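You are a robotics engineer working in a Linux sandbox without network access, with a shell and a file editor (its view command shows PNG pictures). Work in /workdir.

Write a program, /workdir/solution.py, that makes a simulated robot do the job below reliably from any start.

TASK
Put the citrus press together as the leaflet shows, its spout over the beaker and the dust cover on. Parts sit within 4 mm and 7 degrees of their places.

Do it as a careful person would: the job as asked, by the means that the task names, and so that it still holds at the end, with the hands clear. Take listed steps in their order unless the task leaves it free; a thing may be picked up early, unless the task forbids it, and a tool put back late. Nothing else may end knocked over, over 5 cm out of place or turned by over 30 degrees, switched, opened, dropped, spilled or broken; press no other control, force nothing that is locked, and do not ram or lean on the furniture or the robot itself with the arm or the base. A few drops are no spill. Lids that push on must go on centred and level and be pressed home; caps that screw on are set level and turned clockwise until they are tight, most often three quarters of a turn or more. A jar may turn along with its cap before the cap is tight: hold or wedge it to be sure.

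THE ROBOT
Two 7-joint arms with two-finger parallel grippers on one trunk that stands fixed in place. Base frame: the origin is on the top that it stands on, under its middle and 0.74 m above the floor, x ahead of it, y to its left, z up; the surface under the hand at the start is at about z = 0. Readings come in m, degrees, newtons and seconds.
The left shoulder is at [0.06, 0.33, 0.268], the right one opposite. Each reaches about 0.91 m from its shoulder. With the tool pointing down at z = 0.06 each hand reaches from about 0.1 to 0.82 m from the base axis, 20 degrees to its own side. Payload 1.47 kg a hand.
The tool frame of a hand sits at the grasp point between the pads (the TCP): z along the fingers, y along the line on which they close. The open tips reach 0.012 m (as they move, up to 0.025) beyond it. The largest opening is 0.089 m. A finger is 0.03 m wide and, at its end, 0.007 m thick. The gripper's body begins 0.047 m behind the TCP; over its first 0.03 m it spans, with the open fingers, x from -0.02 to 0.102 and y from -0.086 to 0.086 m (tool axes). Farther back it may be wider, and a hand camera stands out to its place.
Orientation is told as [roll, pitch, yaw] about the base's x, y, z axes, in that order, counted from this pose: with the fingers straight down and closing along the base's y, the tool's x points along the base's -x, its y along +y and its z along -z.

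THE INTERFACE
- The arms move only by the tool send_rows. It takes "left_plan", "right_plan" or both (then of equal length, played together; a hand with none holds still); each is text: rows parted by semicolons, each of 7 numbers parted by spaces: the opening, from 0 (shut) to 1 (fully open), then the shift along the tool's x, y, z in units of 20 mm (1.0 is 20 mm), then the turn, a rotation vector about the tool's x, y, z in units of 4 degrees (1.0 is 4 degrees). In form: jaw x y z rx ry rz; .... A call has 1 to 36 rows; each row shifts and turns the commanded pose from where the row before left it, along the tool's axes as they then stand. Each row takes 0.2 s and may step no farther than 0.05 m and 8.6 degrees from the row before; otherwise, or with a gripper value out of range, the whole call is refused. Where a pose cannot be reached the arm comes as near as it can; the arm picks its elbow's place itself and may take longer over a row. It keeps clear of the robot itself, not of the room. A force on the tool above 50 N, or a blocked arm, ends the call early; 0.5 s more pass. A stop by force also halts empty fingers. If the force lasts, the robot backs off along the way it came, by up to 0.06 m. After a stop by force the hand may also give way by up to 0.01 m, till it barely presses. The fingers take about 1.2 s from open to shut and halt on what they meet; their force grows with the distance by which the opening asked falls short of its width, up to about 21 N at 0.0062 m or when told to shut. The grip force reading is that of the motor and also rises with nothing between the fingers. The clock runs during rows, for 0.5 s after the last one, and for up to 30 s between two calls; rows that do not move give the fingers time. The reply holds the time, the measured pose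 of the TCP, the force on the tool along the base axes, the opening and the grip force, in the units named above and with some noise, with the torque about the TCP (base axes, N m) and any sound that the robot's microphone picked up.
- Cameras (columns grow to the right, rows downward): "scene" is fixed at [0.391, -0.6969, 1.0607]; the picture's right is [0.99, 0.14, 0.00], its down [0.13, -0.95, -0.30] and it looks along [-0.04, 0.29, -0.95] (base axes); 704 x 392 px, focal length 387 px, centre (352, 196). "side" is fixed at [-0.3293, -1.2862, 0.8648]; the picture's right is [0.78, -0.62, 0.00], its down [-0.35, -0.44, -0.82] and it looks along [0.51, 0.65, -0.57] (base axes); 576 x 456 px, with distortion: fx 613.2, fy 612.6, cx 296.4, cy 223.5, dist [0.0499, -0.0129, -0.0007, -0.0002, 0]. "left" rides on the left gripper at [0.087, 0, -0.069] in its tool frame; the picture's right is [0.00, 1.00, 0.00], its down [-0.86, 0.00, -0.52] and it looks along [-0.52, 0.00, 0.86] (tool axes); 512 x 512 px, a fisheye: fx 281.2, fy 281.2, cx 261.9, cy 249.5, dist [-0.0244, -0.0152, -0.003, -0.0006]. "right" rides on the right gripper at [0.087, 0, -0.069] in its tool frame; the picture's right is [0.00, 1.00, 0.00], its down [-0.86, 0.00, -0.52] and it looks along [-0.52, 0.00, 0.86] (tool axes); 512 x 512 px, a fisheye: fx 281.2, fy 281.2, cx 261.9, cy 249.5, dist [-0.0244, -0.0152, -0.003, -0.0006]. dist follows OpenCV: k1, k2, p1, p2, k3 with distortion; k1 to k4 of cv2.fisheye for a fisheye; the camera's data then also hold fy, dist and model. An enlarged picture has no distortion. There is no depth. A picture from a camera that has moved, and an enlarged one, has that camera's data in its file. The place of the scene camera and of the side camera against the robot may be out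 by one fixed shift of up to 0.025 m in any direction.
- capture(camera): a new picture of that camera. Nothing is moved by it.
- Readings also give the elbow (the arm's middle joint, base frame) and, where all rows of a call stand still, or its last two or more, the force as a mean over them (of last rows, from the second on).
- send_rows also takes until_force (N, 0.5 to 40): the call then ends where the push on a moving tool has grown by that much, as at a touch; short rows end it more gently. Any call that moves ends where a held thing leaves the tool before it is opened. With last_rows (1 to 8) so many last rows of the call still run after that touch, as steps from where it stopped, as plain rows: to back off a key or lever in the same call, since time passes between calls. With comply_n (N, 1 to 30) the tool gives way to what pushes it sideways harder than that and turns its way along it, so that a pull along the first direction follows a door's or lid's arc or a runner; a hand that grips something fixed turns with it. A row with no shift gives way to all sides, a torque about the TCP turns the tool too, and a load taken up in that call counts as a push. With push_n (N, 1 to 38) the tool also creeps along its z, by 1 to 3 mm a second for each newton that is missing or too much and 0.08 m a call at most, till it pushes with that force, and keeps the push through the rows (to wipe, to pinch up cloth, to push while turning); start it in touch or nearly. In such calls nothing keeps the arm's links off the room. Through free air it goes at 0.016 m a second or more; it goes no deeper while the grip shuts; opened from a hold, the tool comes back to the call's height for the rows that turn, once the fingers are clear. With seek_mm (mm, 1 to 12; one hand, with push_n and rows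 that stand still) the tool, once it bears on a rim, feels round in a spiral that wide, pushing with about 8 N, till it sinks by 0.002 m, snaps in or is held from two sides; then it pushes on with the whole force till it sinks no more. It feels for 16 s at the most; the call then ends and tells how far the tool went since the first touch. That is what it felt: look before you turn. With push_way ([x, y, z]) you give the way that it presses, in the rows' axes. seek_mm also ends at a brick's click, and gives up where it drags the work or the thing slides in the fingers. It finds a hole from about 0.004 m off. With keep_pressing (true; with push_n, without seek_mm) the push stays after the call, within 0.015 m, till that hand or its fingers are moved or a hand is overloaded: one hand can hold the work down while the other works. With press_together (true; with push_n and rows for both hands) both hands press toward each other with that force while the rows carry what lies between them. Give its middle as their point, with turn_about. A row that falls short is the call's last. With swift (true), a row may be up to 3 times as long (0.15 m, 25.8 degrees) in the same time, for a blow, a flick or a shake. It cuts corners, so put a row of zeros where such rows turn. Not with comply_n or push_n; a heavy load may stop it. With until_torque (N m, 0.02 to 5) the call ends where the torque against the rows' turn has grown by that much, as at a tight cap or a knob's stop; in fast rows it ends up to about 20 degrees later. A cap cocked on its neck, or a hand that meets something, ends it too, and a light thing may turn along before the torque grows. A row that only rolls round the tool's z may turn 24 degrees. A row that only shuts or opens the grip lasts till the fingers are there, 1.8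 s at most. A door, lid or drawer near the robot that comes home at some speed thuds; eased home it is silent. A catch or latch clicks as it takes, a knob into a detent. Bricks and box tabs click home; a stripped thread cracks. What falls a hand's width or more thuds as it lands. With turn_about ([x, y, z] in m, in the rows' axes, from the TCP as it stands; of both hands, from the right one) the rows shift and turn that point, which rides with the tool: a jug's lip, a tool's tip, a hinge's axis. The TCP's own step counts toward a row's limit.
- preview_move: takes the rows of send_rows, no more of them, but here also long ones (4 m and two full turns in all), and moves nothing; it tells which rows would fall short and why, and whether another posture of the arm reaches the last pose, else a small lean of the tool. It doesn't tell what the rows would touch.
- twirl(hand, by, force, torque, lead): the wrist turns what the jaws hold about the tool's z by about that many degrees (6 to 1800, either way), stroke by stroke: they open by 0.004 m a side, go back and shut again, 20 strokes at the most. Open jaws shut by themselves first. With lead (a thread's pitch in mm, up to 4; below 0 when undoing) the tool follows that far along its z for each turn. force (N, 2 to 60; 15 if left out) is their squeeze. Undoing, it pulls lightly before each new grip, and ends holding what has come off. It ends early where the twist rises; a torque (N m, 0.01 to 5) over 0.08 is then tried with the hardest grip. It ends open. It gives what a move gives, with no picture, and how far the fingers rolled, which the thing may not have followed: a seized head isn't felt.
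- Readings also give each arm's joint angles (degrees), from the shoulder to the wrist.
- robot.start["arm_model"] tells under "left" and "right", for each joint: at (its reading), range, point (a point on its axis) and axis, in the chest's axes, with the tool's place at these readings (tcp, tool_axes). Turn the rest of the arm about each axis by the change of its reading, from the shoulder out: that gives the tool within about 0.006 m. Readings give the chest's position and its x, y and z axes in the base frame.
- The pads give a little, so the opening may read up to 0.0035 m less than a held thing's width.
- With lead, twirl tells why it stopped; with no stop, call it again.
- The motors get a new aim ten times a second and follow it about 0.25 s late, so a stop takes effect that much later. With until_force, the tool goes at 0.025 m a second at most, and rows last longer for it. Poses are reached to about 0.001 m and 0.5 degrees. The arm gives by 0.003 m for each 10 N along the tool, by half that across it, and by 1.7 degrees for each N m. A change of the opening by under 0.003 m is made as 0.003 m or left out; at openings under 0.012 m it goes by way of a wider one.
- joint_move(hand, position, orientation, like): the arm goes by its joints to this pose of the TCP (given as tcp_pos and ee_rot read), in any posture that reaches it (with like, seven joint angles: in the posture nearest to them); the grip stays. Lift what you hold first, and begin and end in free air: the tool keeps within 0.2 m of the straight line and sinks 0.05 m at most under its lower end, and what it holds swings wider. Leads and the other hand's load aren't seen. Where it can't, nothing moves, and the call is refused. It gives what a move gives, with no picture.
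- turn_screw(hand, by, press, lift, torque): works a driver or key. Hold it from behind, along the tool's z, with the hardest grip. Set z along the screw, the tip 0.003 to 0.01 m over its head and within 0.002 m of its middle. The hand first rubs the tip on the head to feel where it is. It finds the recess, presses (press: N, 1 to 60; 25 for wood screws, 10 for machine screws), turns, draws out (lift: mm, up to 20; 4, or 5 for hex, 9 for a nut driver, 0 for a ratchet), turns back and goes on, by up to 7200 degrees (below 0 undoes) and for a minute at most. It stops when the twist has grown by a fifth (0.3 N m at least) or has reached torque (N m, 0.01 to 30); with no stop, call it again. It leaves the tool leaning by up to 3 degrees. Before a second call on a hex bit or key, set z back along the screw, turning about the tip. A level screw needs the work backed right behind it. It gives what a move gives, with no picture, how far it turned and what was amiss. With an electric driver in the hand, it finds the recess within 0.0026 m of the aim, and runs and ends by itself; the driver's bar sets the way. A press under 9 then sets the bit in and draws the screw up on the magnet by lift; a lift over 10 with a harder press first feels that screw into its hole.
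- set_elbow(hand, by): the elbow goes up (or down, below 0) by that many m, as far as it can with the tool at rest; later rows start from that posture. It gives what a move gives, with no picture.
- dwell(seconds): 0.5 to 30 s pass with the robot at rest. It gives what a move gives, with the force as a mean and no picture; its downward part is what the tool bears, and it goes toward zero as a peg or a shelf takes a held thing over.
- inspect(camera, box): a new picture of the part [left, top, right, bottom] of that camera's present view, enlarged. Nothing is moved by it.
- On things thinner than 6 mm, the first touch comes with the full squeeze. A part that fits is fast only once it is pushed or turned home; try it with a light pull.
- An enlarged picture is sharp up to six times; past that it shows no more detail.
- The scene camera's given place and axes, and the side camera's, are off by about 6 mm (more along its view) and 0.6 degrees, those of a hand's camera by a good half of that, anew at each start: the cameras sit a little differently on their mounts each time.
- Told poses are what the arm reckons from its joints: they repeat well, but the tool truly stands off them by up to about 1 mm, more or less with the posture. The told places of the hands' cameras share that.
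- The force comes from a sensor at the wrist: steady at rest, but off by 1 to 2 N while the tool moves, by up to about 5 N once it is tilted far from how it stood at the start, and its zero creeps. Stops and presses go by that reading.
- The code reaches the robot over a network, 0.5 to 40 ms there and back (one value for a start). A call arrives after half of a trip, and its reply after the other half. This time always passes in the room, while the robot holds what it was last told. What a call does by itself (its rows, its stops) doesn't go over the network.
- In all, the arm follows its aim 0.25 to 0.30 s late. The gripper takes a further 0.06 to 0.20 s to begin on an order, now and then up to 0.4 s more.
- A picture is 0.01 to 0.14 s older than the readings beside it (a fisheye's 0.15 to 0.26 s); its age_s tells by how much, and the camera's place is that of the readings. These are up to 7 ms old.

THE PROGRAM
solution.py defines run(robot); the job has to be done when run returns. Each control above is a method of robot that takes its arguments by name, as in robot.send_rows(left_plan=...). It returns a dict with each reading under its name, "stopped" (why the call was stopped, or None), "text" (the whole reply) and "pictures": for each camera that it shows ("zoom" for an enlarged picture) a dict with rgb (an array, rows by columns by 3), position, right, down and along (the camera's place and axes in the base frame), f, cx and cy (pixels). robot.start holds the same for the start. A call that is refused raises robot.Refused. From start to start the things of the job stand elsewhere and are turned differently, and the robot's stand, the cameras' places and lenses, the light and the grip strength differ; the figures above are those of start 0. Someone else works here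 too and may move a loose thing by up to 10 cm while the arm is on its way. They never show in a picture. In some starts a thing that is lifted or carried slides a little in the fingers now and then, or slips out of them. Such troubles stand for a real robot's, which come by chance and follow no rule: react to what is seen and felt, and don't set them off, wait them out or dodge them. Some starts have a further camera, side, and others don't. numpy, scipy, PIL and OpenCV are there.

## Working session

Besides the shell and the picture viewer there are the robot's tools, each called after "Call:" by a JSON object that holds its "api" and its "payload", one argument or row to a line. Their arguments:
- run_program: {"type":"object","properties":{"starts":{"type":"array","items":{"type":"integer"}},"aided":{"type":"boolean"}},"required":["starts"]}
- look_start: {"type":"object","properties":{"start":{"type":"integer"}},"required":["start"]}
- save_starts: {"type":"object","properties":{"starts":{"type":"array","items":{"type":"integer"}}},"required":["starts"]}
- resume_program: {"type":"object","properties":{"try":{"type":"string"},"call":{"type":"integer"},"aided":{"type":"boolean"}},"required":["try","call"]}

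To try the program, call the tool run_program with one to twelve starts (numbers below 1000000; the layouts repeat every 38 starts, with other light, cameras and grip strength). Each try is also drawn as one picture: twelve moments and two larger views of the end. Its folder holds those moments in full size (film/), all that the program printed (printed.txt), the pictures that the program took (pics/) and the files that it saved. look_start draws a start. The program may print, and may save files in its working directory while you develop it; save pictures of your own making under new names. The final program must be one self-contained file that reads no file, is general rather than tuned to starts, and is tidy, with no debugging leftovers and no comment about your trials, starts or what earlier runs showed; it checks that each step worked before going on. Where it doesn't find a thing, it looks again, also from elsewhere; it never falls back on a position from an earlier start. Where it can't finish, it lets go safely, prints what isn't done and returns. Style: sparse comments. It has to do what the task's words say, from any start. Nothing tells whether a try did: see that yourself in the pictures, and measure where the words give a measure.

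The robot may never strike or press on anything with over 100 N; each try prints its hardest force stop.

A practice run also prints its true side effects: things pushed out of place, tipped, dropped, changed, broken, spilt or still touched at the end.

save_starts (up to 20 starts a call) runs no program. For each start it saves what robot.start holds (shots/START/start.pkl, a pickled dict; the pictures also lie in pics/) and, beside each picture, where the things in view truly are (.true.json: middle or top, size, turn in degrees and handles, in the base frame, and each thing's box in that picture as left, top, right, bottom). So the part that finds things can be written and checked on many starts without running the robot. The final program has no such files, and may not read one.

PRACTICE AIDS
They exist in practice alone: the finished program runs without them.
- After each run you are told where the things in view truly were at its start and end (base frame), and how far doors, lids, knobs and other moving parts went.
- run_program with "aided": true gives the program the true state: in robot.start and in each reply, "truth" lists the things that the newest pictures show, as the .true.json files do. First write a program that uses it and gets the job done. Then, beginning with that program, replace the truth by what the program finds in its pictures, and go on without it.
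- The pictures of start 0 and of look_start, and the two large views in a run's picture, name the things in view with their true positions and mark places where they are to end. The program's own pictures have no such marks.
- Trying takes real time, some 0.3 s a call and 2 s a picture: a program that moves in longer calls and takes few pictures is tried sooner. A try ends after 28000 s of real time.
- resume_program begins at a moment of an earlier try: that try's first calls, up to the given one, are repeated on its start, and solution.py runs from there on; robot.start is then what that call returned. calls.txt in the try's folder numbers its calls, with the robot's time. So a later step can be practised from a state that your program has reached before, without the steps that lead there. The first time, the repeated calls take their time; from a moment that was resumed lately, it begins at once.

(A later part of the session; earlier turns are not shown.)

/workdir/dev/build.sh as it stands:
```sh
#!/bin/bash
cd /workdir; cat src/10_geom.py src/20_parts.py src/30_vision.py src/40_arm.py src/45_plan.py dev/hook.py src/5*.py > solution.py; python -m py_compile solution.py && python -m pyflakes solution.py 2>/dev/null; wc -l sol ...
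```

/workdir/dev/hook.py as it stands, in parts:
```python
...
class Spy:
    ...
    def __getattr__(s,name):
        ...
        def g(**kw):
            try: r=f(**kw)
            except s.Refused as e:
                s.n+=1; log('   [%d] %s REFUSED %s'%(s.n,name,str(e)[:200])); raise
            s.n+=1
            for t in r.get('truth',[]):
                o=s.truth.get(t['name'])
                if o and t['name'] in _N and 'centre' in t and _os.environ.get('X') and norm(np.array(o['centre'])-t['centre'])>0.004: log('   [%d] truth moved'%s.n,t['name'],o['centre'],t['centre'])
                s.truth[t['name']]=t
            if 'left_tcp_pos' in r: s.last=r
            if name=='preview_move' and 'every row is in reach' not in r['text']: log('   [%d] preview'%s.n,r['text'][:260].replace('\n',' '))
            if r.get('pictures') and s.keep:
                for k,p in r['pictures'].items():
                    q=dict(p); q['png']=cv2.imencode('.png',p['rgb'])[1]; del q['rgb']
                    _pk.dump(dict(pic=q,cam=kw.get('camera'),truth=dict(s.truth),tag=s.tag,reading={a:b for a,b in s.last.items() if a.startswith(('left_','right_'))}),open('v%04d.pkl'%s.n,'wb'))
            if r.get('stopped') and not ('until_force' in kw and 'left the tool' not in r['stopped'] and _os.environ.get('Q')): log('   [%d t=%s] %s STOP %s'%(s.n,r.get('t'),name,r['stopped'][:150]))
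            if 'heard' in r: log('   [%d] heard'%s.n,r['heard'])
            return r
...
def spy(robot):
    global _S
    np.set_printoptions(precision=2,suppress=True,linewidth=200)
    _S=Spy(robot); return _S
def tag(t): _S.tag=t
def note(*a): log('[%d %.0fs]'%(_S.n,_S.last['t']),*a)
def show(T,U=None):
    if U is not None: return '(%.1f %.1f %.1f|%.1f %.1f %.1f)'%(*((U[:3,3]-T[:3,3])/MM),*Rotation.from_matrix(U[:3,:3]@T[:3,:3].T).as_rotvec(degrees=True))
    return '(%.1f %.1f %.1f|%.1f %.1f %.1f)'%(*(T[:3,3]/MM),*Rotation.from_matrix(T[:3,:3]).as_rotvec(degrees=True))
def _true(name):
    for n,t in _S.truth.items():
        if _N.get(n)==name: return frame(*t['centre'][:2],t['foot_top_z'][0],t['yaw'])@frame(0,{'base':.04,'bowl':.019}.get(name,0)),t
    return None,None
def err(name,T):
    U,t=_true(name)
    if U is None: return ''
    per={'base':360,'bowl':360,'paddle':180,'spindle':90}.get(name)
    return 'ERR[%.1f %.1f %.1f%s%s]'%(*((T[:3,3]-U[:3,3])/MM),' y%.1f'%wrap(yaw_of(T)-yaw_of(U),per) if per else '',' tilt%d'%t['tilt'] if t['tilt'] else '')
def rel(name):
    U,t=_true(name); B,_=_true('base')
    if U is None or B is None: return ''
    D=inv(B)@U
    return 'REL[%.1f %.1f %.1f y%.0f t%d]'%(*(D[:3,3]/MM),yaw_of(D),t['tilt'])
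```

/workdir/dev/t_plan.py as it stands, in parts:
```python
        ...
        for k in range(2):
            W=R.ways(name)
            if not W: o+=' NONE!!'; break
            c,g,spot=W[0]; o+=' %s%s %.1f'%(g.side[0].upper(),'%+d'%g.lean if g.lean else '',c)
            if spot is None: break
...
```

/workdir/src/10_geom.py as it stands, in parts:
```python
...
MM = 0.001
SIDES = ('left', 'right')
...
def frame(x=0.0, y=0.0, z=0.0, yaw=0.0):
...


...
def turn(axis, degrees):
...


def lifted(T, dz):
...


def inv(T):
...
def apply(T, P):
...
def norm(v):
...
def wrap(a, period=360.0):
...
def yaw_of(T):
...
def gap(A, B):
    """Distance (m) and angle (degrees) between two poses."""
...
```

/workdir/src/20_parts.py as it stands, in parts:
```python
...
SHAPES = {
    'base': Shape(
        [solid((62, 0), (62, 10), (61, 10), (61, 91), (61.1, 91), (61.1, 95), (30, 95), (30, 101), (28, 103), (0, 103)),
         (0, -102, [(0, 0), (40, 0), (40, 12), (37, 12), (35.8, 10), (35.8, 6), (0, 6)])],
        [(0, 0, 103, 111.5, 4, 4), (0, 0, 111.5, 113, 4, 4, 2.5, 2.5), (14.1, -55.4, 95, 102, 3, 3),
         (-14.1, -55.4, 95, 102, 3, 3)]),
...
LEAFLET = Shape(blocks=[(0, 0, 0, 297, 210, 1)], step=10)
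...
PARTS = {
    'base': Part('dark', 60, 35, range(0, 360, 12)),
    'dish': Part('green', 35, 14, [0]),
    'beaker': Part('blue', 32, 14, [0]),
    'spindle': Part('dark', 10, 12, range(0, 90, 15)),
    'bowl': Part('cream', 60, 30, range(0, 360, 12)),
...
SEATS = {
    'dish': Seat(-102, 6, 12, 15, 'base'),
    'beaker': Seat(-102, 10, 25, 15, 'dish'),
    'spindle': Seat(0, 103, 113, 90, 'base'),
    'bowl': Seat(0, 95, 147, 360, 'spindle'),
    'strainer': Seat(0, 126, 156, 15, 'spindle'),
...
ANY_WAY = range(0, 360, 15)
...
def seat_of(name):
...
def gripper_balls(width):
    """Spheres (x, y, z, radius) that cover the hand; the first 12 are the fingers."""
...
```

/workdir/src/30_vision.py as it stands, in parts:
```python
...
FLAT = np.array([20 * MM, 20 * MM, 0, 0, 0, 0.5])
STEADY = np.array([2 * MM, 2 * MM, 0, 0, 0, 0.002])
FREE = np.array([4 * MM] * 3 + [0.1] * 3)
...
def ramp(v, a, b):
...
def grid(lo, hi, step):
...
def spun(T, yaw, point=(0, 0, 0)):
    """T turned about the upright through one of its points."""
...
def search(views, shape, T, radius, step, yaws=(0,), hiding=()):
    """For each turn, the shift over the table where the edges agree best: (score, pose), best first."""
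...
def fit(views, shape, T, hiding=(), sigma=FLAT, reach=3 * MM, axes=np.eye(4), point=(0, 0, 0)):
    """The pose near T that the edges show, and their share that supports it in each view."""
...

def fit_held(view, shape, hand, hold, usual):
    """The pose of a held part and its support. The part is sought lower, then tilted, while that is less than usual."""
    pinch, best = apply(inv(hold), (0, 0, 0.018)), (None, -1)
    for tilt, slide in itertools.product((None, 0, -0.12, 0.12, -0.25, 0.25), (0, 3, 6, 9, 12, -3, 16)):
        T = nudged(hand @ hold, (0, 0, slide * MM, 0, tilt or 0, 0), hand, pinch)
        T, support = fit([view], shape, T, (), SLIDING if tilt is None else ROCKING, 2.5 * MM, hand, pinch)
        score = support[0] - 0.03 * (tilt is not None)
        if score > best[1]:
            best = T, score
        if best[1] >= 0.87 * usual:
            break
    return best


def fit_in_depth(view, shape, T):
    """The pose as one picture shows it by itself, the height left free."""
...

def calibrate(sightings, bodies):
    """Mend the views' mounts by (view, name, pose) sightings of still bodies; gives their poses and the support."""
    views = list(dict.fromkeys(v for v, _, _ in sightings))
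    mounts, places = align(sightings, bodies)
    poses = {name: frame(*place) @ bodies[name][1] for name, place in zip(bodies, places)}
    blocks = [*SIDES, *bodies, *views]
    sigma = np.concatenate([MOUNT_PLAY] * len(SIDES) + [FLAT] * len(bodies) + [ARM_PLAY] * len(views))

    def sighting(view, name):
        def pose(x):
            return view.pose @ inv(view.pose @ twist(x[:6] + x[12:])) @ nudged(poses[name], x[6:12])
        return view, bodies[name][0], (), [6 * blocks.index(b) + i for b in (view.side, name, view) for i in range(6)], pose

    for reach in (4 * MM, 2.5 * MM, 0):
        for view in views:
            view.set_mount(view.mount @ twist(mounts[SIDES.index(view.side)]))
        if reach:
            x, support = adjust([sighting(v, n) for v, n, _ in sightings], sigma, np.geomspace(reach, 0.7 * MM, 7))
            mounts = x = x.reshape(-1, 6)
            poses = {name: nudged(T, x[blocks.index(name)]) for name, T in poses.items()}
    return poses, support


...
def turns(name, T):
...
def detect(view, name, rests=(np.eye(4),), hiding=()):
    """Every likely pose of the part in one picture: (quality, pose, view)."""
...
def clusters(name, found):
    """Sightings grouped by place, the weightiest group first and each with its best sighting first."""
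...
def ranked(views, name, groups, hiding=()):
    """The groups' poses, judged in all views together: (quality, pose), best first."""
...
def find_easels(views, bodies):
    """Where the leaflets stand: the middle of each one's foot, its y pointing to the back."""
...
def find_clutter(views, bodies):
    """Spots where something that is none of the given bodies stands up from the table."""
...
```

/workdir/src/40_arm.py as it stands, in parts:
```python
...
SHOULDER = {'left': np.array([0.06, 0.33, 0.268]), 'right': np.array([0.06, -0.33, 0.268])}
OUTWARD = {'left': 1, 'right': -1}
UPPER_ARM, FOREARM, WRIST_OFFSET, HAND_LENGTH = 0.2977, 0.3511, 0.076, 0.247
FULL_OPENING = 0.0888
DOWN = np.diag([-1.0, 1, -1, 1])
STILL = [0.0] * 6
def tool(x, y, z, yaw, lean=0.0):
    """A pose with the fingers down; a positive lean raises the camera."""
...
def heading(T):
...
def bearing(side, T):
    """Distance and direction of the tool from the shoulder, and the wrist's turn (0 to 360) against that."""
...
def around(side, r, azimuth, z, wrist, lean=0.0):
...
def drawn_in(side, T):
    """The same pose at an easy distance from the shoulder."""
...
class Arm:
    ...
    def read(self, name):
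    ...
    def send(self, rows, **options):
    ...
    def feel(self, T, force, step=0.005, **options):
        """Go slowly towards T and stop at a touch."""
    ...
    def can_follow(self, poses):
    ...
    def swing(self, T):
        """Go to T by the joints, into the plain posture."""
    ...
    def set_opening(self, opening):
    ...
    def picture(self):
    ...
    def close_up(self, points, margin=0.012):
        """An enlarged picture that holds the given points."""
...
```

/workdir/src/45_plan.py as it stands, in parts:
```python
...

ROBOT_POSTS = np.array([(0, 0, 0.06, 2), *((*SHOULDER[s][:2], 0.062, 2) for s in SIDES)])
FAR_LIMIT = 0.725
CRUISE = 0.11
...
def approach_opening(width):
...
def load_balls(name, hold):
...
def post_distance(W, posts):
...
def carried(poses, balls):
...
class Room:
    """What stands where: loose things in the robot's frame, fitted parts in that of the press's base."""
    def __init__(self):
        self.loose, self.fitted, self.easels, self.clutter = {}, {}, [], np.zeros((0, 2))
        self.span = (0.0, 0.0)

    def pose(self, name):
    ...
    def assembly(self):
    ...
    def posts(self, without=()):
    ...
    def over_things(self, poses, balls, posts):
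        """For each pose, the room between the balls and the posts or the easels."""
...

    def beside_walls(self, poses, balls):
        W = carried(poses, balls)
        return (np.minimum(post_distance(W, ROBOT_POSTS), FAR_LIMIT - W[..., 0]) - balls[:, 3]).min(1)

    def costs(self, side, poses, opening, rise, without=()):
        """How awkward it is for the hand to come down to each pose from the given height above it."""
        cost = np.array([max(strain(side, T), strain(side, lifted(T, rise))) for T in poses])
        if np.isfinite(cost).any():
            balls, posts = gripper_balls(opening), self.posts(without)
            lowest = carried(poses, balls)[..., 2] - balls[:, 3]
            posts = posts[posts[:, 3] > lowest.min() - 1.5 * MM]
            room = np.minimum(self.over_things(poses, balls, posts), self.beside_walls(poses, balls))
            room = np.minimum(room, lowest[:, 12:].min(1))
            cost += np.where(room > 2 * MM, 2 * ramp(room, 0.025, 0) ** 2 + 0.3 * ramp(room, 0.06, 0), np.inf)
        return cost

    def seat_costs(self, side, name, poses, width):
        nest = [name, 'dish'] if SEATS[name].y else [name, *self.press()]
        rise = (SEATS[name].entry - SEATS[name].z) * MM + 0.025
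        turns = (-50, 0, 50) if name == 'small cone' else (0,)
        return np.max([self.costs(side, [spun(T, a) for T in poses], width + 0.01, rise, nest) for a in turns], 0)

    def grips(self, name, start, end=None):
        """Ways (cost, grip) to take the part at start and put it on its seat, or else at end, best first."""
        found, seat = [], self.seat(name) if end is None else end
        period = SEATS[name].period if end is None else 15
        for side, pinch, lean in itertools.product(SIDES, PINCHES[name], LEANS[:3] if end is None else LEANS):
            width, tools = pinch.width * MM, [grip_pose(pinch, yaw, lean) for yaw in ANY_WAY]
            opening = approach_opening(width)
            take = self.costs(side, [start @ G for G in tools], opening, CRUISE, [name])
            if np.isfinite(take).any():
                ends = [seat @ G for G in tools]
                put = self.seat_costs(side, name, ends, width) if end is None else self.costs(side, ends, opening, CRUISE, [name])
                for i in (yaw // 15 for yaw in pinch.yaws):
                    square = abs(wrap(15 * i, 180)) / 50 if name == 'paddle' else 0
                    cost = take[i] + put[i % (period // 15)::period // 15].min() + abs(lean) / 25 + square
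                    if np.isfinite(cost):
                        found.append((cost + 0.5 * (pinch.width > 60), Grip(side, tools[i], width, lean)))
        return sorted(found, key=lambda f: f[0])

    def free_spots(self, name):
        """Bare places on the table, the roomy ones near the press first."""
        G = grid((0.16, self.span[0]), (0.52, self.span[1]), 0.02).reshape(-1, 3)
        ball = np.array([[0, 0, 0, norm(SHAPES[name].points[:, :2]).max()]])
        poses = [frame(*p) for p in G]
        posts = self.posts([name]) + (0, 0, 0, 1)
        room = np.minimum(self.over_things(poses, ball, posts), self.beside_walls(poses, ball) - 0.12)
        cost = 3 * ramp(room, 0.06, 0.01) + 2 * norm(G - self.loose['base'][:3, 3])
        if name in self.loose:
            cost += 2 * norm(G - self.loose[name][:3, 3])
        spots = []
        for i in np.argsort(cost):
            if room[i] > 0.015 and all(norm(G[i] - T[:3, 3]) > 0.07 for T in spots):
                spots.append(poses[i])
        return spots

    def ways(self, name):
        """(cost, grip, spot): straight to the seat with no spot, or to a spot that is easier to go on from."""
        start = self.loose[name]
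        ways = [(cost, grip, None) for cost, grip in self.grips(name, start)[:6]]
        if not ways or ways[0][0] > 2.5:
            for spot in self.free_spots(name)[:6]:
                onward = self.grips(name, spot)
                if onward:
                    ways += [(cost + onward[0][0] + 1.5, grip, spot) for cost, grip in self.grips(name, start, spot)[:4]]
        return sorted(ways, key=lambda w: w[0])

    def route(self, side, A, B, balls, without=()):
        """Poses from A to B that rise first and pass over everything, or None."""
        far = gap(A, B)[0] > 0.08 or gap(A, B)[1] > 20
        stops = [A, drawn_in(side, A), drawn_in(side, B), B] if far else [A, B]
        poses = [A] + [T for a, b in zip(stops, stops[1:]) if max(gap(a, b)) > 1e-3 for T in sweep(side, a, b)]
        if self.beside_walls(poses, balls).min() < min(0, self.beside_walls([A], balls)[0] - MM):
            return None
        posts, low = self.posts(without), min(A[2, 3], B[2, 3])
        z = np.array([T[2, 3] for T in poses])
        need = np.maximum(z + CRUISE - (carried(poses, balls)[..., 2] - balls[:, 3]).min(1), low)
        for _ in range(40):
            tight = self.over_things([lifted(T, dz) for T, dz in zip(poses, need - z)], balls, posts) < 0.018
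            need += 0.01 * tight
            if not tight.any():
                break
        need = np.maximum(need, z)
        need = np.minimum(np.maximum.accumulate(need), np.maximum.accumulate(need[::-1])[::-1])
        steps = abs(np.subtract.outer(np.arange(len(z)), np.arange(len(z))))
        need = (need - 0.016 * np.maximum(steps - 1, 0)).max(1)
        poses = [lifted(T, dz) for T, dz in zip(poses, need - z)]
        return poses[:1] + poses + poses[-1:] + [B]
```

```bash
cd /workdir; cat > src/50_job.py <<'E'


# ---------------------------------------------------------------- the job

HIGH = 0.33
FAIR = 0.3
TRIES = 7


class Mishap(Exception):
    """A step did not work; a fresh look may mend it."""


class Blocked(Mishap):
    """The arm cannot go that way."""


class Load:
    """A part in the fingers: its pose in the tool's frame, and how a picture shows that."""

    def __init__(self, arm, name, grip, origin, view):
        self.arm, self.name, self.grip, self.origin, self.width = arm, name, grip, origin, arm.width
        self.hold = inv(arm.pose) @ origin
        T, self.support = fit_held(view, SHAPES[name], arm.pose, self.hold, 0)
        self.bias = inv(origin) @ T

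    @property
    def pose(self):
        return self.arm.pose @ self.hold

    def lost(self):
        return self.arm.width < 0.35 * self.width

    def look(self):
        shape, hand = SHAPES[self.name], self.arm.pose
        tag('load ' + self.name)
        view = self.arm.close_up(apply(self.pose, shape.points), 0.016)
        T, support = fit_held(view, shape, hand, self.hold @ self.bias, self.support)
        hold = inv(hand) @ T @ inv(self.bias)
        note('load', self.name, '%.2f/%.2f' % (support, self.support), 'width %.1f' % (self.arm.width / MM), show(inv(self.hold) @ hold), err(self.name, hand @ hold))
        if self.lost() or support < 0.55 * self.support:
            raise Mishap('the %s has shifted in the fingers' % self.name)
        shift, angle = gap(hold, self.hold)
        if shift > 1.0 * MM or angle > 2:
            self.hold = hold


class Job:
    def __init__(self, robot):
        self.arms = {side: Arm(robot, side) for side in SIDES}
        self.room = Room()
        self.load = None
        self.doubted = []

    # ------------------------------------------------------------ getting about

    def move(self, arm, poses, **speed):
        stopped = arm.move(poses, **speed)
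        if self.load and self.load.lost():
            raise Mishap('the %s slipped out of the fingers' % self.load.name)
        if stopped and 'left the tool' not in stopped:
            raise Mishap('the %s hand was stopped on its way' % arm.side)
        if stopped:
            self.move(arm, poses[-1:], **speed)

    def go(self, arm, T, then=()):
        """Take the hand over everything to T, if it can also go on from there."""
        balls = gripper_balls(max(arm.width, arm.opening))
        if self.load:
            balls = np.vstack([balls, load_balls(self.load.name, self.load.hold)])
        poses = self.room.route(arm.side, arm.pose, T, balls)
        if not poses or not arm.can_follow([*poses, *then]):
            self.room.refused.append((arm.side, T))
            raise Blocked('the %s arm has no way there' % arm.side)
        self.move(arm, poses)

    def rise(self, arm):
        T = drawn_in(arm.side, arm.pose)
        if T[2, 3] < HIGH - 0.01:
            self.go(arm, lifted(T, HIGH - T[2, 3]))

    def park(self, arm):
        if not arm.parked:
            self.rise(arm)
            arm.swing(around(arm.side, 0.56, OUTWARD[arm.side] * PARKING, 0.35, 180))
            arm.parked = True

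    def use(self, side):
        self.park(self.arms[OTHER[side]])
        return self.arms[side]

    def approach(self, arm, T, then=()):
        """Bring the empty hand to T, in the plain posture."""
        self.rise(arm)
        r, azimuth, wrist = bearing(arm.side, T)
        arm.swing(around(arm.side, np.clip(r, 0.3, 0.48), azimuth, HIGH, wrist))
        self.go(arm, T, then)

    # ------------------------------------------------------------ looking

    def pictures(self, stations):
        views = []
        for side in sorted(SIDES, key=lambda s: self.arms[s].parked):
            arm = self.use(side)
            self.rise(arm)
            arm.opening = FULL_OPENING
            for r, azimuth, wrist, lean in stations:
                arm.swing(around(side, r, azimuth * OUTWARD[side], 0.36, wrist, lean))
                tag('survey')
                views.append(arm.picture())
        return views

    def survey(self):
        """Find the press and the loose parts anew."""
        room = self.room
        views = self.pictures([(0.29, azimuth, 180, 20) for azimuth in (-55, 0, 55)])
        names = [n for n in PARTS if n not in room.fitted and not (n == 'base' and room.fitted)]
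        hiding = room.bodies(room.loose.keys() - {'base'}) if room.fitted else []
        groups = {n: clusters(n, [f for v in views for f in detect(v, n, hiding=hiding)]) for n in names}
        if not room.loose:
            sure = {n: g[0] for n, g in groups.items() if g and len(g[0]) > 1}
            calibrate([(v, n, fit_in_depth(v, SHAPES[n], T)[0]) for n, g in sure.items() for _, T, v in g],
                      {n: (SHAPES[n], g[0][1]) for n, g in sure.items()}, views)
            for view in views:
                self.arms[view.side].mount = view.mount
        for name in names:
            found = [(q * 0.5 ** sum(n == name and gap(T, U)[0] < 0.015 for n, U in self.doubted), T)
                     for q, T in ranked(views, name, groups[name], hiding)]
            room.loose.pop(name, None)
            if found and max(q for q, _ in found) > 0.1:
                room.loose[name] = max(found, key=lambda f: f[0])[1]
            note('found', name, [(round(float(q), 2), *T[:2, 3].round(2).tolist()) for q, T in found[:2]], name in room.loose and err(name, room.loose[name]))
        bodies = room.bodies()
        if not room.easels:
            room.easels = find_easels(views, bodies)
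            across = [T[1, 3] for T in room.loose.values()]
            room.span = min(across), max(across)
        room.clutter = find_clutter(views, bodies + [(LEAFLET, T @ turn('x', -30)) for T in room.easels])

    def calibrate(self, arm):
        """Learn how the camera sits on the hand by looking at the press from several sides."""
        press, B, sightings = self.room.assembly(), self.room.loose['base'], []
        azimuth = bearing(arm.side, B)[1]
        for wrist, height, back, lean in ((90, 0.18, 0, 10), (90, 0.08, 0.03, 0), (180, 0.09, 0, 0),
                                          (270, 0.08, 0.03, 0), (270, 0.18, 0, 10)):
            T = tool(*B[:2, 3], press.middle[2] + height, azimuth + wrist, lean) @ frame(-back)
            if not np.isfinite(self.room.costs(arm.side, [T], arm.opening, 0)[0]):
                continue
            try:
                (self.go if sightings else self.approach)(arm, T)
            except Blocked:
                continue
            tag('calib')
            view = arm.close_up(apply(B, press.points))
            U, support = fit_in_depth(view, press, search([view], press, B, 14 * MM, 2 * MM, (-3, 0, 3))[0][1])
            note('calib view', support.round(2), show(inv(B) @ U))
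            if support[0] < FAIR:
                raise Mishap('the press is not where it was')
            sightings.append((view, 'base', U))
        if len(sightings) < 2:
            raise Mishap('the %s hand cannot look at the press' % arm.side)
        B = spun(B, np.median([yaw_of(inv(B) @ U) for _, _, U in sightings]))
        poses, support = calibrate(sightings, {'base': (press, B)}, [v for v, _, _ in sightings])
        note('calibrated', arm.side, support.round(2), show(sightings[0][0].mount), err('base', poses['base']))
        if np.median(support) < FAIR:
            raise Mishap('the press moved while it was looked at')
        arm.mount, arm.calibrated, self.room.loose['base'] = sightings[0][0].mount, True, poses['base']

    def look_at(self, arm, name, radius):
        T, shape, hiding = self.room.loose[name], SHAPES[name], self.room.bodies([name])
        tag('look ' + name)
        view = arm.close_up(apply(T, shape.points), radius + 0.006)
        yaws = np.linspace(-1, 1, 7) * radius / MM if len(turns(name, T)) > 1 else (0,)
        U, support = refind(view, shape, T, hiding, radius, yaws)
        note('look', name, '%.2f' % support, show(inv(T) @ U), err(name, U))
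        if support < FAIR:
            self.doubted.append((name, T))
            raise Mishap('the %s is not where it was' % name)
        self.room.loose[name] = U
        return U

    def find_seat(self, name):
        """The seat's pose, as the part that it lies on shows it to the hand that holds the load."""
        room, arm, anchor = self.room, self.load.arm, SEATS[name].anchor
        B, press, T = room.loose['base'], room.assembly(), room.pose(anchor)
        hiding = [*room.bodies(room.press()), (SHAPES[name], self.load.pose)]
        tag('seat ' + name)
        view = arm.close_up(apply(T, SHAPES[anchor].points), 0.035)
        U, support = refind(view, press, B, hiding, 6 * MM, sigma=STEADY)
        note('press', '%.2f' % support, show(inv(B) @ U), err('base', U))
        if support < FAIR:
            raise Mishap('the press is not where it was')
        room.loose['base'], seat = U, U @ seat_of(name)
        if anchor != 'base':
            T, support = fit([view], SHAPES[anchor], room.pose(anchor), hiding + room.bodies([anchor]), STEADY, 2 * MM)
            note('  anchor', anchor, support.round(2), show(inv(room.pose(anchor)) @ T), err(anchor, T))
            if support[0] > FAIR:
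                seat[:2, 3] = T[:2, 3]
        return seat

    def check_seated(self, arm, name, seat, leeway):
        """Look whether the part that was let go sits on its seat."""
        room, shape, T = self.room, SHAPES[name], self.room.loose[name]
        hiding = room.bodies([name])
        tag('seated ' + name)
        view = arm.close_up(apply(T, shape.points))
        U, support = refind(view, shape, lifted(T, seat[2, 3] - T[2, 3]), hiding, 4 * MM)
        D = inv(seat) @ U
        askew = abs(wrap(yaw_of(D), SEATS[name].period)) if SEATS[name].period > 15 else 0
        note('SEATED', name, '%.2f' % support, show(D), err(name, U), rel(name))
        if support > FAIR and norm(D[:2, 3]) < leeway and askew < 5.5:
            room.fitted[name] = inv(room.loose['base']) @ U
            del room.loose[name]
            return
        room.loose[name], support = fit([view], shape, U, hiding, FREE, 4 * MM)
        note('NOT SEATED', support, show(inv(seat) @ room.loose[name]))
        if support[0] < FAIR:
            raise Mishap('the %s did not stay on its seat' % name)

    # ------------------------------------------------------------ handling

    def take(self, arm, name, grip):
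        room, shape = self.room, SHAPES[name]
        arm.opening = approach_opening(grip.width)
        goal = room.loose[name] @ grip.tool
        self.approach(arm, lifted(goal, CRUISE), [goal])
        T = self.look_at(arm, name, 12 * MM)
        tips = apply(T @ grip.tool, gripper_balls(grip.width)[:12, :3])[:, 2].min() - 4 * MM
        clear = apply(T, shape.points)[:, 2].max() - tips + 0.012
        self.move(arm, [lifted(T @ grip.tool, clear)], step=0.02)
        T = self.look_at(arm, name, 4 * MM)
        self.move(arm, [lifted(T @ grip.tool, clear - 0.005)])
        if arm.feel(T @ grip.tool, 5, 0.003):
            raise Mishap('the fingers met something beside the %s' % name)
        arm.set_opening(0)
        note('closed on', name, 'width %.1f' % (arm.width / MM), 'off', show(inv(T @ grip.tool) @ arm.pose), arm.read('ft_force'))
        tag('ref ' + name)
        view = arm.close_up(apply(T, shape.points), 0.016)
        if name == 'spindle':
            T = spun(T, wrap(heading(arm.pose) - heading(T @ grip.tool)))
        U, support = fit([view], shape, T, room.bodies([name]), STEADY if name == 'spindle' else FLAT, 2 * MM)
        if not -4.5 * MM < arm.width - grip.width < 3 * MM or support[0] < FAIR:
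            raise Mishap('the fingers missed the %s' % name)
        self.load = Load(arm, name, grip, U, view)
        note('ref', support.round(2), show(inv(grip.tool), self.load.hold), 'bias', show(self.load.bias))
        del room.loose[name]
        self.move(arm, [lifted(arm.pose, 0.03)], step=0.012)

    def release(self, rise):
        load, arm, self.load = self.load, self.load.arm, None
        self.room.loose[load.name] = load.pose
        arm.set_opening(load.width + 0.011)
        self.move(arm, [lifted(arm.pose, rise)], step=0.012)

    def carry(self, places, costs, above):
        """Carry the load to above(tool pose) for the easiest of the places; gives that place."""
        for _ in range(4):
            tools = [T @ inv(self.load.hold) for T in places]
            cost = costs(tools)
            best = int(np.argmin(cost))
            if not np.isfinite(cost[best]):
                break
            try:
                self.go(self.load.arm, above(tools[best]), [tools[best]])
                return places[best]
            except Blocked:
                pass
        raise Mishap('the %s cannot be brought there as it is held' % self.load.name)

    def set_down(self, spots):
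        load, arm = self.load, self.load.arm
        place = self.carry([T @ frame(yaw=yaw) for T in spots for yaw in ANY_WAY],
                           lambda tools: self.room.costs(arm.side, tools, load.width + 0.012, CRUISE),
                           lambda T: lifted(T, 0.04))
        try:
            load.look()
        except Mishap:
            if load.lost():
                raise
        self.move(arm, [lifted(place @ inv(load.hold), 0.02)])
        arm.feel(lifted(place @ inv(load.hold), -0.01), 3, 0.0015)
        self.release(0.06)
        self.room.loose[load.name] = place

    def lower(self, place, reach=0.004):
        """Lower the load to the place till it touches; gives how far short of it that is."""
        load, arm = self.load, self.load.arm
        touched = arm.feel(lifted(place @ inv(load.hold), -reach), 4, 0.0015)
        short = load.pose[2, 3] - place[2, 3]
        note('touch', load.name, bool(touched), 'short %.1f' % (short / MM), arm.read('ft_force'), err(load.name, load.pose))
        if load.lost():
            raise Mishap('the %s slipped out of the fingers' % load.name)
        if not touched:
            raise Mishap('the %s met no seat' % load.name)
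        return short

    def press_home(self, place, **options):
        load, arm = self.load, self.load.arm
        arm.send([STILL] * 4, push_n=8, push_way=[float(v) for v in -arm.pose[2, :3]], **options)
        short = load.pose[2, 3] - place[2, 3]
        note('pushed', load.name, options, 'short %.1f' % (short / MM), arm.read('ft_force'), err(load.name, load.pose), options and arm.reading['text'][-200:])
        self.move(arm, [lifted(arm.pose, 1.0 * MM)])
        return short

    def insert(self, place):
        """Lower the load on to its seat, feeling for the way in; tells whether it went home."""
        load, arm = self.load, self.load.arm
        short = self.lower(place)
        if short > HOME:
            short = self.press_home(place)
        if short > HOME and load.name == 'small cone':
            for angle in (*range(7, 50, 7), *range(-7, -50, -7)):
                turned = place @ frame(yaw=angle)
                self.move(arm, [lifted(arm.pose, 2 * MM), lifted(turned @ inv(load.hold), short + 2 * MM)], spin=7)
                now = self.lower(turned)
                if now < short - 1.2 * MM:
                    return now < HOME or self.press_home(turned) < HOME
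        if short > HOME:
            short = self.press_home(place, seek_mm=3)
        return short < HOME

    def fit_on(self, leeway):
        room, load, arm = self.room, self.load, self.load.arm
        name, seat = load.name, SEATS[load.name]
        entry = (seat.entry - seat.z) * MM
        back = frame(-min(0.07, 1.3 * norm(SHAPES[name].points[:, :2]).max()) if not seat.y else 0)
        stand_off = lambda T: lifted(T @ back, entry + 0.05)
        place = self.carry([room.seat(name) @ frame(yaw=yaw) for yaw in range(0, 360, seat.period)],
                           lambda tools: room.seat_costs(arm.side, name, tools, load.width), stand_off)
        way = inv(room.seat(name)) @ place
        for attempt in range(3):
            place = self.find_seat(name) @ way
            self.move(arm, [lifted(place @ inv(load.hold), entry + h) for h in (0.045, 0.018)], step=0.02)
            load.look()
            self.move(arm, [lifted(place @ inv(load.hold), entry + 0.005)], step=0.01)
            if self.insert(place):
                self.release(0.07)
                return self.check_seated(arm, name, place, leeway)
            self.move(arm, [lifted(arm.pose, entry + 0.02), stand_off(place @ inv(load.hold))], step=0.012)
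        raise Mishap('the %s does not go home' % name)

    def bring(self, name, leeway):
        """Take the part to its seat, or to a spot from which that is easier."""
        if name not in self.room.loose or 'base' not in self.room.loose:
            raise Mishap('the %s or the base was not found' % name)
        for _ in range(8):
            ways = self.room.ways(name, [s for s in SIDES if not self.arms[s].parked])
            if not ways:
                break
            cost, grip, spot = ways[0]
            note('WAY', name, round(cost, 1), grip.side, grip.lean, round(grip.width / MM), spot is not None and spot[:2, 3].round(2))
            arm = self.use(grip.side)
            if spot is None and not arm.calibrated:
                self.calibrate(arm)
            try:
                self.take(arm, name, grip)
            except Blocked:
                continue
            return self.fit_on(leeway) if spot is None else self.set_down([spot])
        raise Mishap('no hand can take the %s' % name)

    def free_hands(self):
        """Put down what is held and draw the hands up."""
        load = self.load
        if load and not load.lost():
            self.move(load.arm, [lifted(load.arm.pose, 0.02)], step=0.01)
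            self.set_down(self.room.free_spots(load.name, load.origin)[:3])
        self.load = None
        for arm in self.arms.values():
            if not arm.parked and arm.pose[2, 3] < HIGH - 0.02:
                if arm.opening == 0:
                    arm.set_opening(arm.width + 0.011)
                arm.move([lifted(arm.pose, 0.05)], step=0.012)
                self.rise(arm)

    def work(self):
        for arm in self.arms.values():
            arm.move([lifted(arm.pose, 0.38 - arm.pose[2, 3])])
        self.survey()
        for name in SEATS:
            for attempt in range(TRIES):
                try:
                    self.bring(name, (2.2 + 0.4 * attempt) * MM)
                except Mishap as mishap:
                    note('MISHAP', mishap, state(name))
                    self.free_hands()
                    self.survey()
                    note('   after', state(name))
                if name in self.room.fitted:
                    break
            else:
                raise Mishap('the %s is not fitted' % name)
        for arm in self.arms.values():
            self.rise(arm)


def run(robot):
    robot = spy(robot)
    job = Job(robot)
    try:
        job.work()
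        note('DONE', *[n + rel(n) for n in SEATS])
    except Mishap as mishap:
        note('FAILED', mishap)
        print('Not done:', mishap)
E
python - <<'E'
p='src/50_job.py'; s=open(p).read()
s=s.replace("FAIR = 0.3\n","FAIR = 0.3\nHOME = 2.2 * MM\n")
open(p,'w').write(s)
p='src/30_vision.py'; s=open(p).read()
s=s.replace('''def calibrate(sightings, bodies):
    """Mend the views' mounts by (view, name, pose) sightings of still bodies; gives their poses and the support."""
    views = list(dict.fromkeys(v for v, _, _ in sightings))
''','''def calibrate(sightings, bodies, views):
    """Mend the views' mounts by (view, name, pose) sightings of still bodies; gives their poses and the support."""
''')
s=s.replace('''def fit_held(''','''def refind(view, shape, T, hiding, radius, yaws=(0,), sigma=FLAT):
    """The best supported pose within the radius of T, and that support."""
    starts = [T] + [U for _, U in search([view], shape, T, radius, max(radius / 7, MM), yaws, hiding)[:2]]
    U, support = max((fit([view], shape, U, hiding, sigma, 2.5 * MM) for U in starts), key=lambda f: f[1][0])
    return U, support[0]


def fit_held(''')
open(p,'w').write(s)
p='src/45_plan.py'; s=open(p).read()
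s=s.replace('''ROBOT_POSTS = np.array([(0, 0, 0.06, 2), *((*SHOULDER[s][:2], 0.062, 2) for s in SIDES)])
''','''PARKING = 115
MAST_AND_COLUMNS = [(0, 0, 0.06, 2), *((*SHOULDER[s][:2], 0.062, 2) for s in SIDES)]
ROBOT_POSTS = {OTHER[s]: np.array([*MAST_AND_COLUMNS, (*around(s, 0.075, OUTWARD[s] * (PARKING - 90), 0, 0)[:2, 3], 0.068, 2)])
               for s in SIDES}
''')
s=s.replace("        self.span = (0.0, 0.0)\n","        self.span, self.refused = (0.0, 0.0), []\n")
s=s.replace('''    def beside_walls(self, poses, balls):
        W = carried(poses, balls)
        return (np.minimum(post_distance(W, ROBOT_POSTS), FAR''','''    def beside_walls(self, side, poses, balls):
        W = carried(poses, balls)
        return (np.minimum(post_distance(W, ROBOT_POSTS[side]), FAR''')
s=s.replace("self.beside_walls(poses, balls))\n","self.beside_walls(side, poses, balls))\n")
s=s.replace("if self.beside_walls(poses, balls).min() < min(0, self.beside_walls([A], balls)[0] - MM):","if self.beside_walls(side, poses, balls).min() < min(0, self.beside_walls(side, [A], balls)[0] - MM):")
s=s.replace('''0.3 * ramp(room, 0.06, 0), np.inf)
''','''0.3 * ramp(room, 0.06, 0), np.inf)
        for U in (U for s, U in self.refused if s == side):
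            cost += [ramp(norm(T[:2, 3] - U[:2, 3]), 0.16, 0.08) * (0.5 + 2 * ramp(gap(T, U)[1], 60, 10)) for T in poses]
        return cost
''').replace("        return cost\n        return cost\n","        return cost\n")
s=s.replace('''    def seat_costs(self, side, name, poses, width):
        nest = [name, 'dish'] if SEATS[name].y else [name, *self.press()]
''','''    def nest(self, name):
        """The parts that one on its seat sits in or on."""
        return [name, 'dish'] if SEATS[name].y else [name, *self.press()]

    def seat_costs(self, side, name, poses, width):
''').replace("width + 0.01, rise, nest)","width + 0.01, rise, self.nest(name))")
s=s.replace('''        period = SEATS[name].period if end is None else 15
''','''        period = SEATS[name].period if end is None else 15
        beneath = self.nest(name) if gap(start, self.seat(name))[0] < 0.03 else [name]
''').replace("opening, CRUISE, [name])\n            if np.isfinite(take)","opening, CRUISE, beneath)\n            if np.isfinite(take)")
a=s.index("    def free_spots"); b=s.index("        spots = []")
s=s[:a]+'''    def free_spots(self, name, near):
        """Bare places on the table, the roomy ones between the press and the given pose first."""
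        G = grid((0.16, self.span[0]), (0.52, self.span[1]), 0.02).reshape(-1, 3)
        ball = np.array([[0, 0, 0, norm(SHAPES[name].points[:, :2]).max()]])
        poses = [frame(*p) for p in G]
        room = self.over_things(poses, ball, np.vstack([self.posts([name]), MAST_AND_COLUMNS + np.array([0, 0, 0.12, 0])]) + (0, 0, 0, 1))
        cost = 3 * ramp(room, 0.06, 0.01) + 2 * norm(G - self.loose['base'][:3, 3]) + 2 * norm(G - near[:3, 3])
'''+s[b:]
s=s.replace("    def ways(self, name):","    def ways(self, name, ready):").replace("self.free_spots(name)[:6]","self.free_spots(name, start)[:6]")
s=s.replace("self.grips(name, start)[:6]]","self.grips(name, start)]").replace("self.grips(name, start, spot)[:4]]","self.grips(name, start, spot)]")
s=s.replace("return sorted(ways, key=lambda w: w[0])","return sorted(ways, key=lambda w: w[0] - 0.25 * (w[1].side in ready))")
open(p,'w').write(s)
p='src/40_arm.py'; s=open(p).read()
s=s.replace("OUTWARD = {'left': 1, 'right': -1}\n","OUTWARD = {'left': 1, 'right': -1}\nOTHER = {'left': 'right', 'right': 'left'}\n")
open(p,'w').write(s)
p='dev/hook.py'; s=open(p).read()
s+='''def state(name):
    U,t=_true(name)
    return '' if t is None else 'TRUE %s z%s tilt %s yaw %s'%(t['centre'],t['foot_top_z'],t['tilt'],t['yaw'])
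'''
s=s.replace("and _os.environ.get('Q'))",")")
open(p,'w').write(s)
p='dev/t_plan.py'; s=open(p).read()
s=s.replace("W=R.ways(name)","W=R.ways(name,last)").replace("c,g,spot=W[0];","c,g,spot=W[0]; last=[g.side];").replace("out=[];","out=[]; last=['right'];")
open(p,'w').write(s)
E
dev/build.sh; python dev/t_plan.py 0 1 2 3 4 5 6 7 8 9 10 11 12 13 14 15 16 17 18 19
```

```text
1565 solution.py
0 2s dish L 1.1 | beake R 0.5 | spind R 0.3 | bowl R 0.2 | strai R 0.1 | paddl R-12 2.0 | small R-35 3.9>(0.44,-0.13) R 0.2 | large R 0.2 | cover R 0.1
1 1s dish R 0.7 | beake L 0.8 | spind L 0.1 | bowl L 0.1 | strai L-12 1.4 | paddl R 0.2 | small R 0.2 | large R 0.2 | cover R 0.0
2 2s dish L 1.7 | beake R-12 3.1>(0.22,-0.10) L 1.1 | spind L 0.4 | bowl L 0.3 | strai R 0.1 | paddl L 0.3 | small L 0.4 | large L-12 1.8 | cover L 0.0
3 1s dish R 0.7 | beake R 0.4 | spind R 0.3 | bowl L 0.2 | strai R 0.1 | paddl R 0.3 | small L 0.6 | large L 0.2 | cover L 0.1
4 1s dish L 0.7 | beake R 0.4 | spind R 0.2 | bowl L 0.1 | strai L 0.2 | paddl L 0.2 | small L 0.5 | large L 0.2 | cover L 0.0
5 2s dish R 0.7 | beake R 0.3 | spind L-24 3.0>(0.52,0.21) L 0.1 | bowl L 0.2 | strai L 0.2 | paddl R 0.2 | small R 0.2 | large L 0.2 | cover L 0.0
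6 1s dish R 0.6 | beake R 0.3 | spind R 0.1 | bowl L 0.2 | strai L 0.3 | paddl R 0.2 | small L 0.2 | large R 0.2 | cover L 0.2
7 1s dish R 0.7 | beake R 0.3 | spind R 0.1 | bowl L 0.2 | strai R 0.1 | paddl L 0.9 | small L 0.2 | large L 0.5 | cover L 0.0
8 1s dish R 0.7 | beake R 0.2 | spind R 0.1 | bowl L 0.2 | strai L 0.1 | paddl L 0.4 | small L 0.3 | large L 0.4 | cover L 0.0
9 1s dish R 0.8 | beake L 0.4 | spind R 0.3 | bowl L 0.2 | strai R 0.1 | paddl L 0.3 | small R 0.3 | large R 0.2 | cover R 0.2
10 2s dish R 0.7 | beake R 0.8 | spind L 0.2 | bowl L 0.2 | strai L 0.1 | paddl L-12 1.5 | small R-24 3.4>(0.18,0.04) R 0.2 | large R 0.3 | cover R 0.0
11 2s dish R 0.7 | beake L 0.5 | spind R-35 4.0>(0.26,0.14) R 0.1 | bowl L 0.2 | strai L 0.1 | paddl R 0.3 | small R 0.2 | large L-12 0.9 | cover R 0.0
12 1s dish R 0.7 | beake R 0.3 | spind R 0.2 | bowl L 0.2 | strai L 0.2 | paddl L 0.3 | small L-12 0.8 | large L 0.2 | cover L 0.0
13 3s dish R 0.6 | beake R 0.2 | spind L 2.3>(0.34,-0.17) R 0.1 | bowl R 0.1 | strai R 0.1 | paddl NONE!! | small R 0.2 | large R 0.2 | cover R-12 0.5
14 2s dish L 0.7 | beake R 0.4 | spind R 0.3 | bowl R 0.2 | strai R 0.1 | paddl R 0.5 | small R-24 3.4>(0.26,-0.12) R 0.2 | large R 0.2 | cover R 0.0
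15 1s dish R 0.8 | beake L 0.3 | spind L 0.2 | bowl L 0.4 | strai R 0.2 | paddl R-12 2.3 | small R 1.0 | large L 0.4 | cover L 0.1
16 3s dish R-35 4.5>(0.28,-0.21) L 1.1 | beake R 0.6 | spind R 0.1 | bowl R 0.1 | strai R 0.2 | paddl R 0.3 | small R-12 1.5 | large R-12 0.6 | cover R 0.0
17 1s dish R+12 0.8 | beake R 0.4 | spind L 0.1 | bowl L 0.1 | strai R 0.1 | paddl R 0.3 | small L 0.2 | large L 0.2 | cover R 0.0
18 2s dish R 0.7 | beake R 0.3 | spind L-35 3.1>(0.18,-0.00) L 0.1 | bowl L 0.2 | strai L 0.2 | paddl R 0.3 | small R 0.3 | large R 0.3 | cover R 0.1
19 1s dish R 0.7 | beake R 0.5 | spind R 0.3 | bowl L 0.3 | strai R 0.1 | paddl L 0.8 | small L 0.2 | large R 0.2 | cover R 0.0
```

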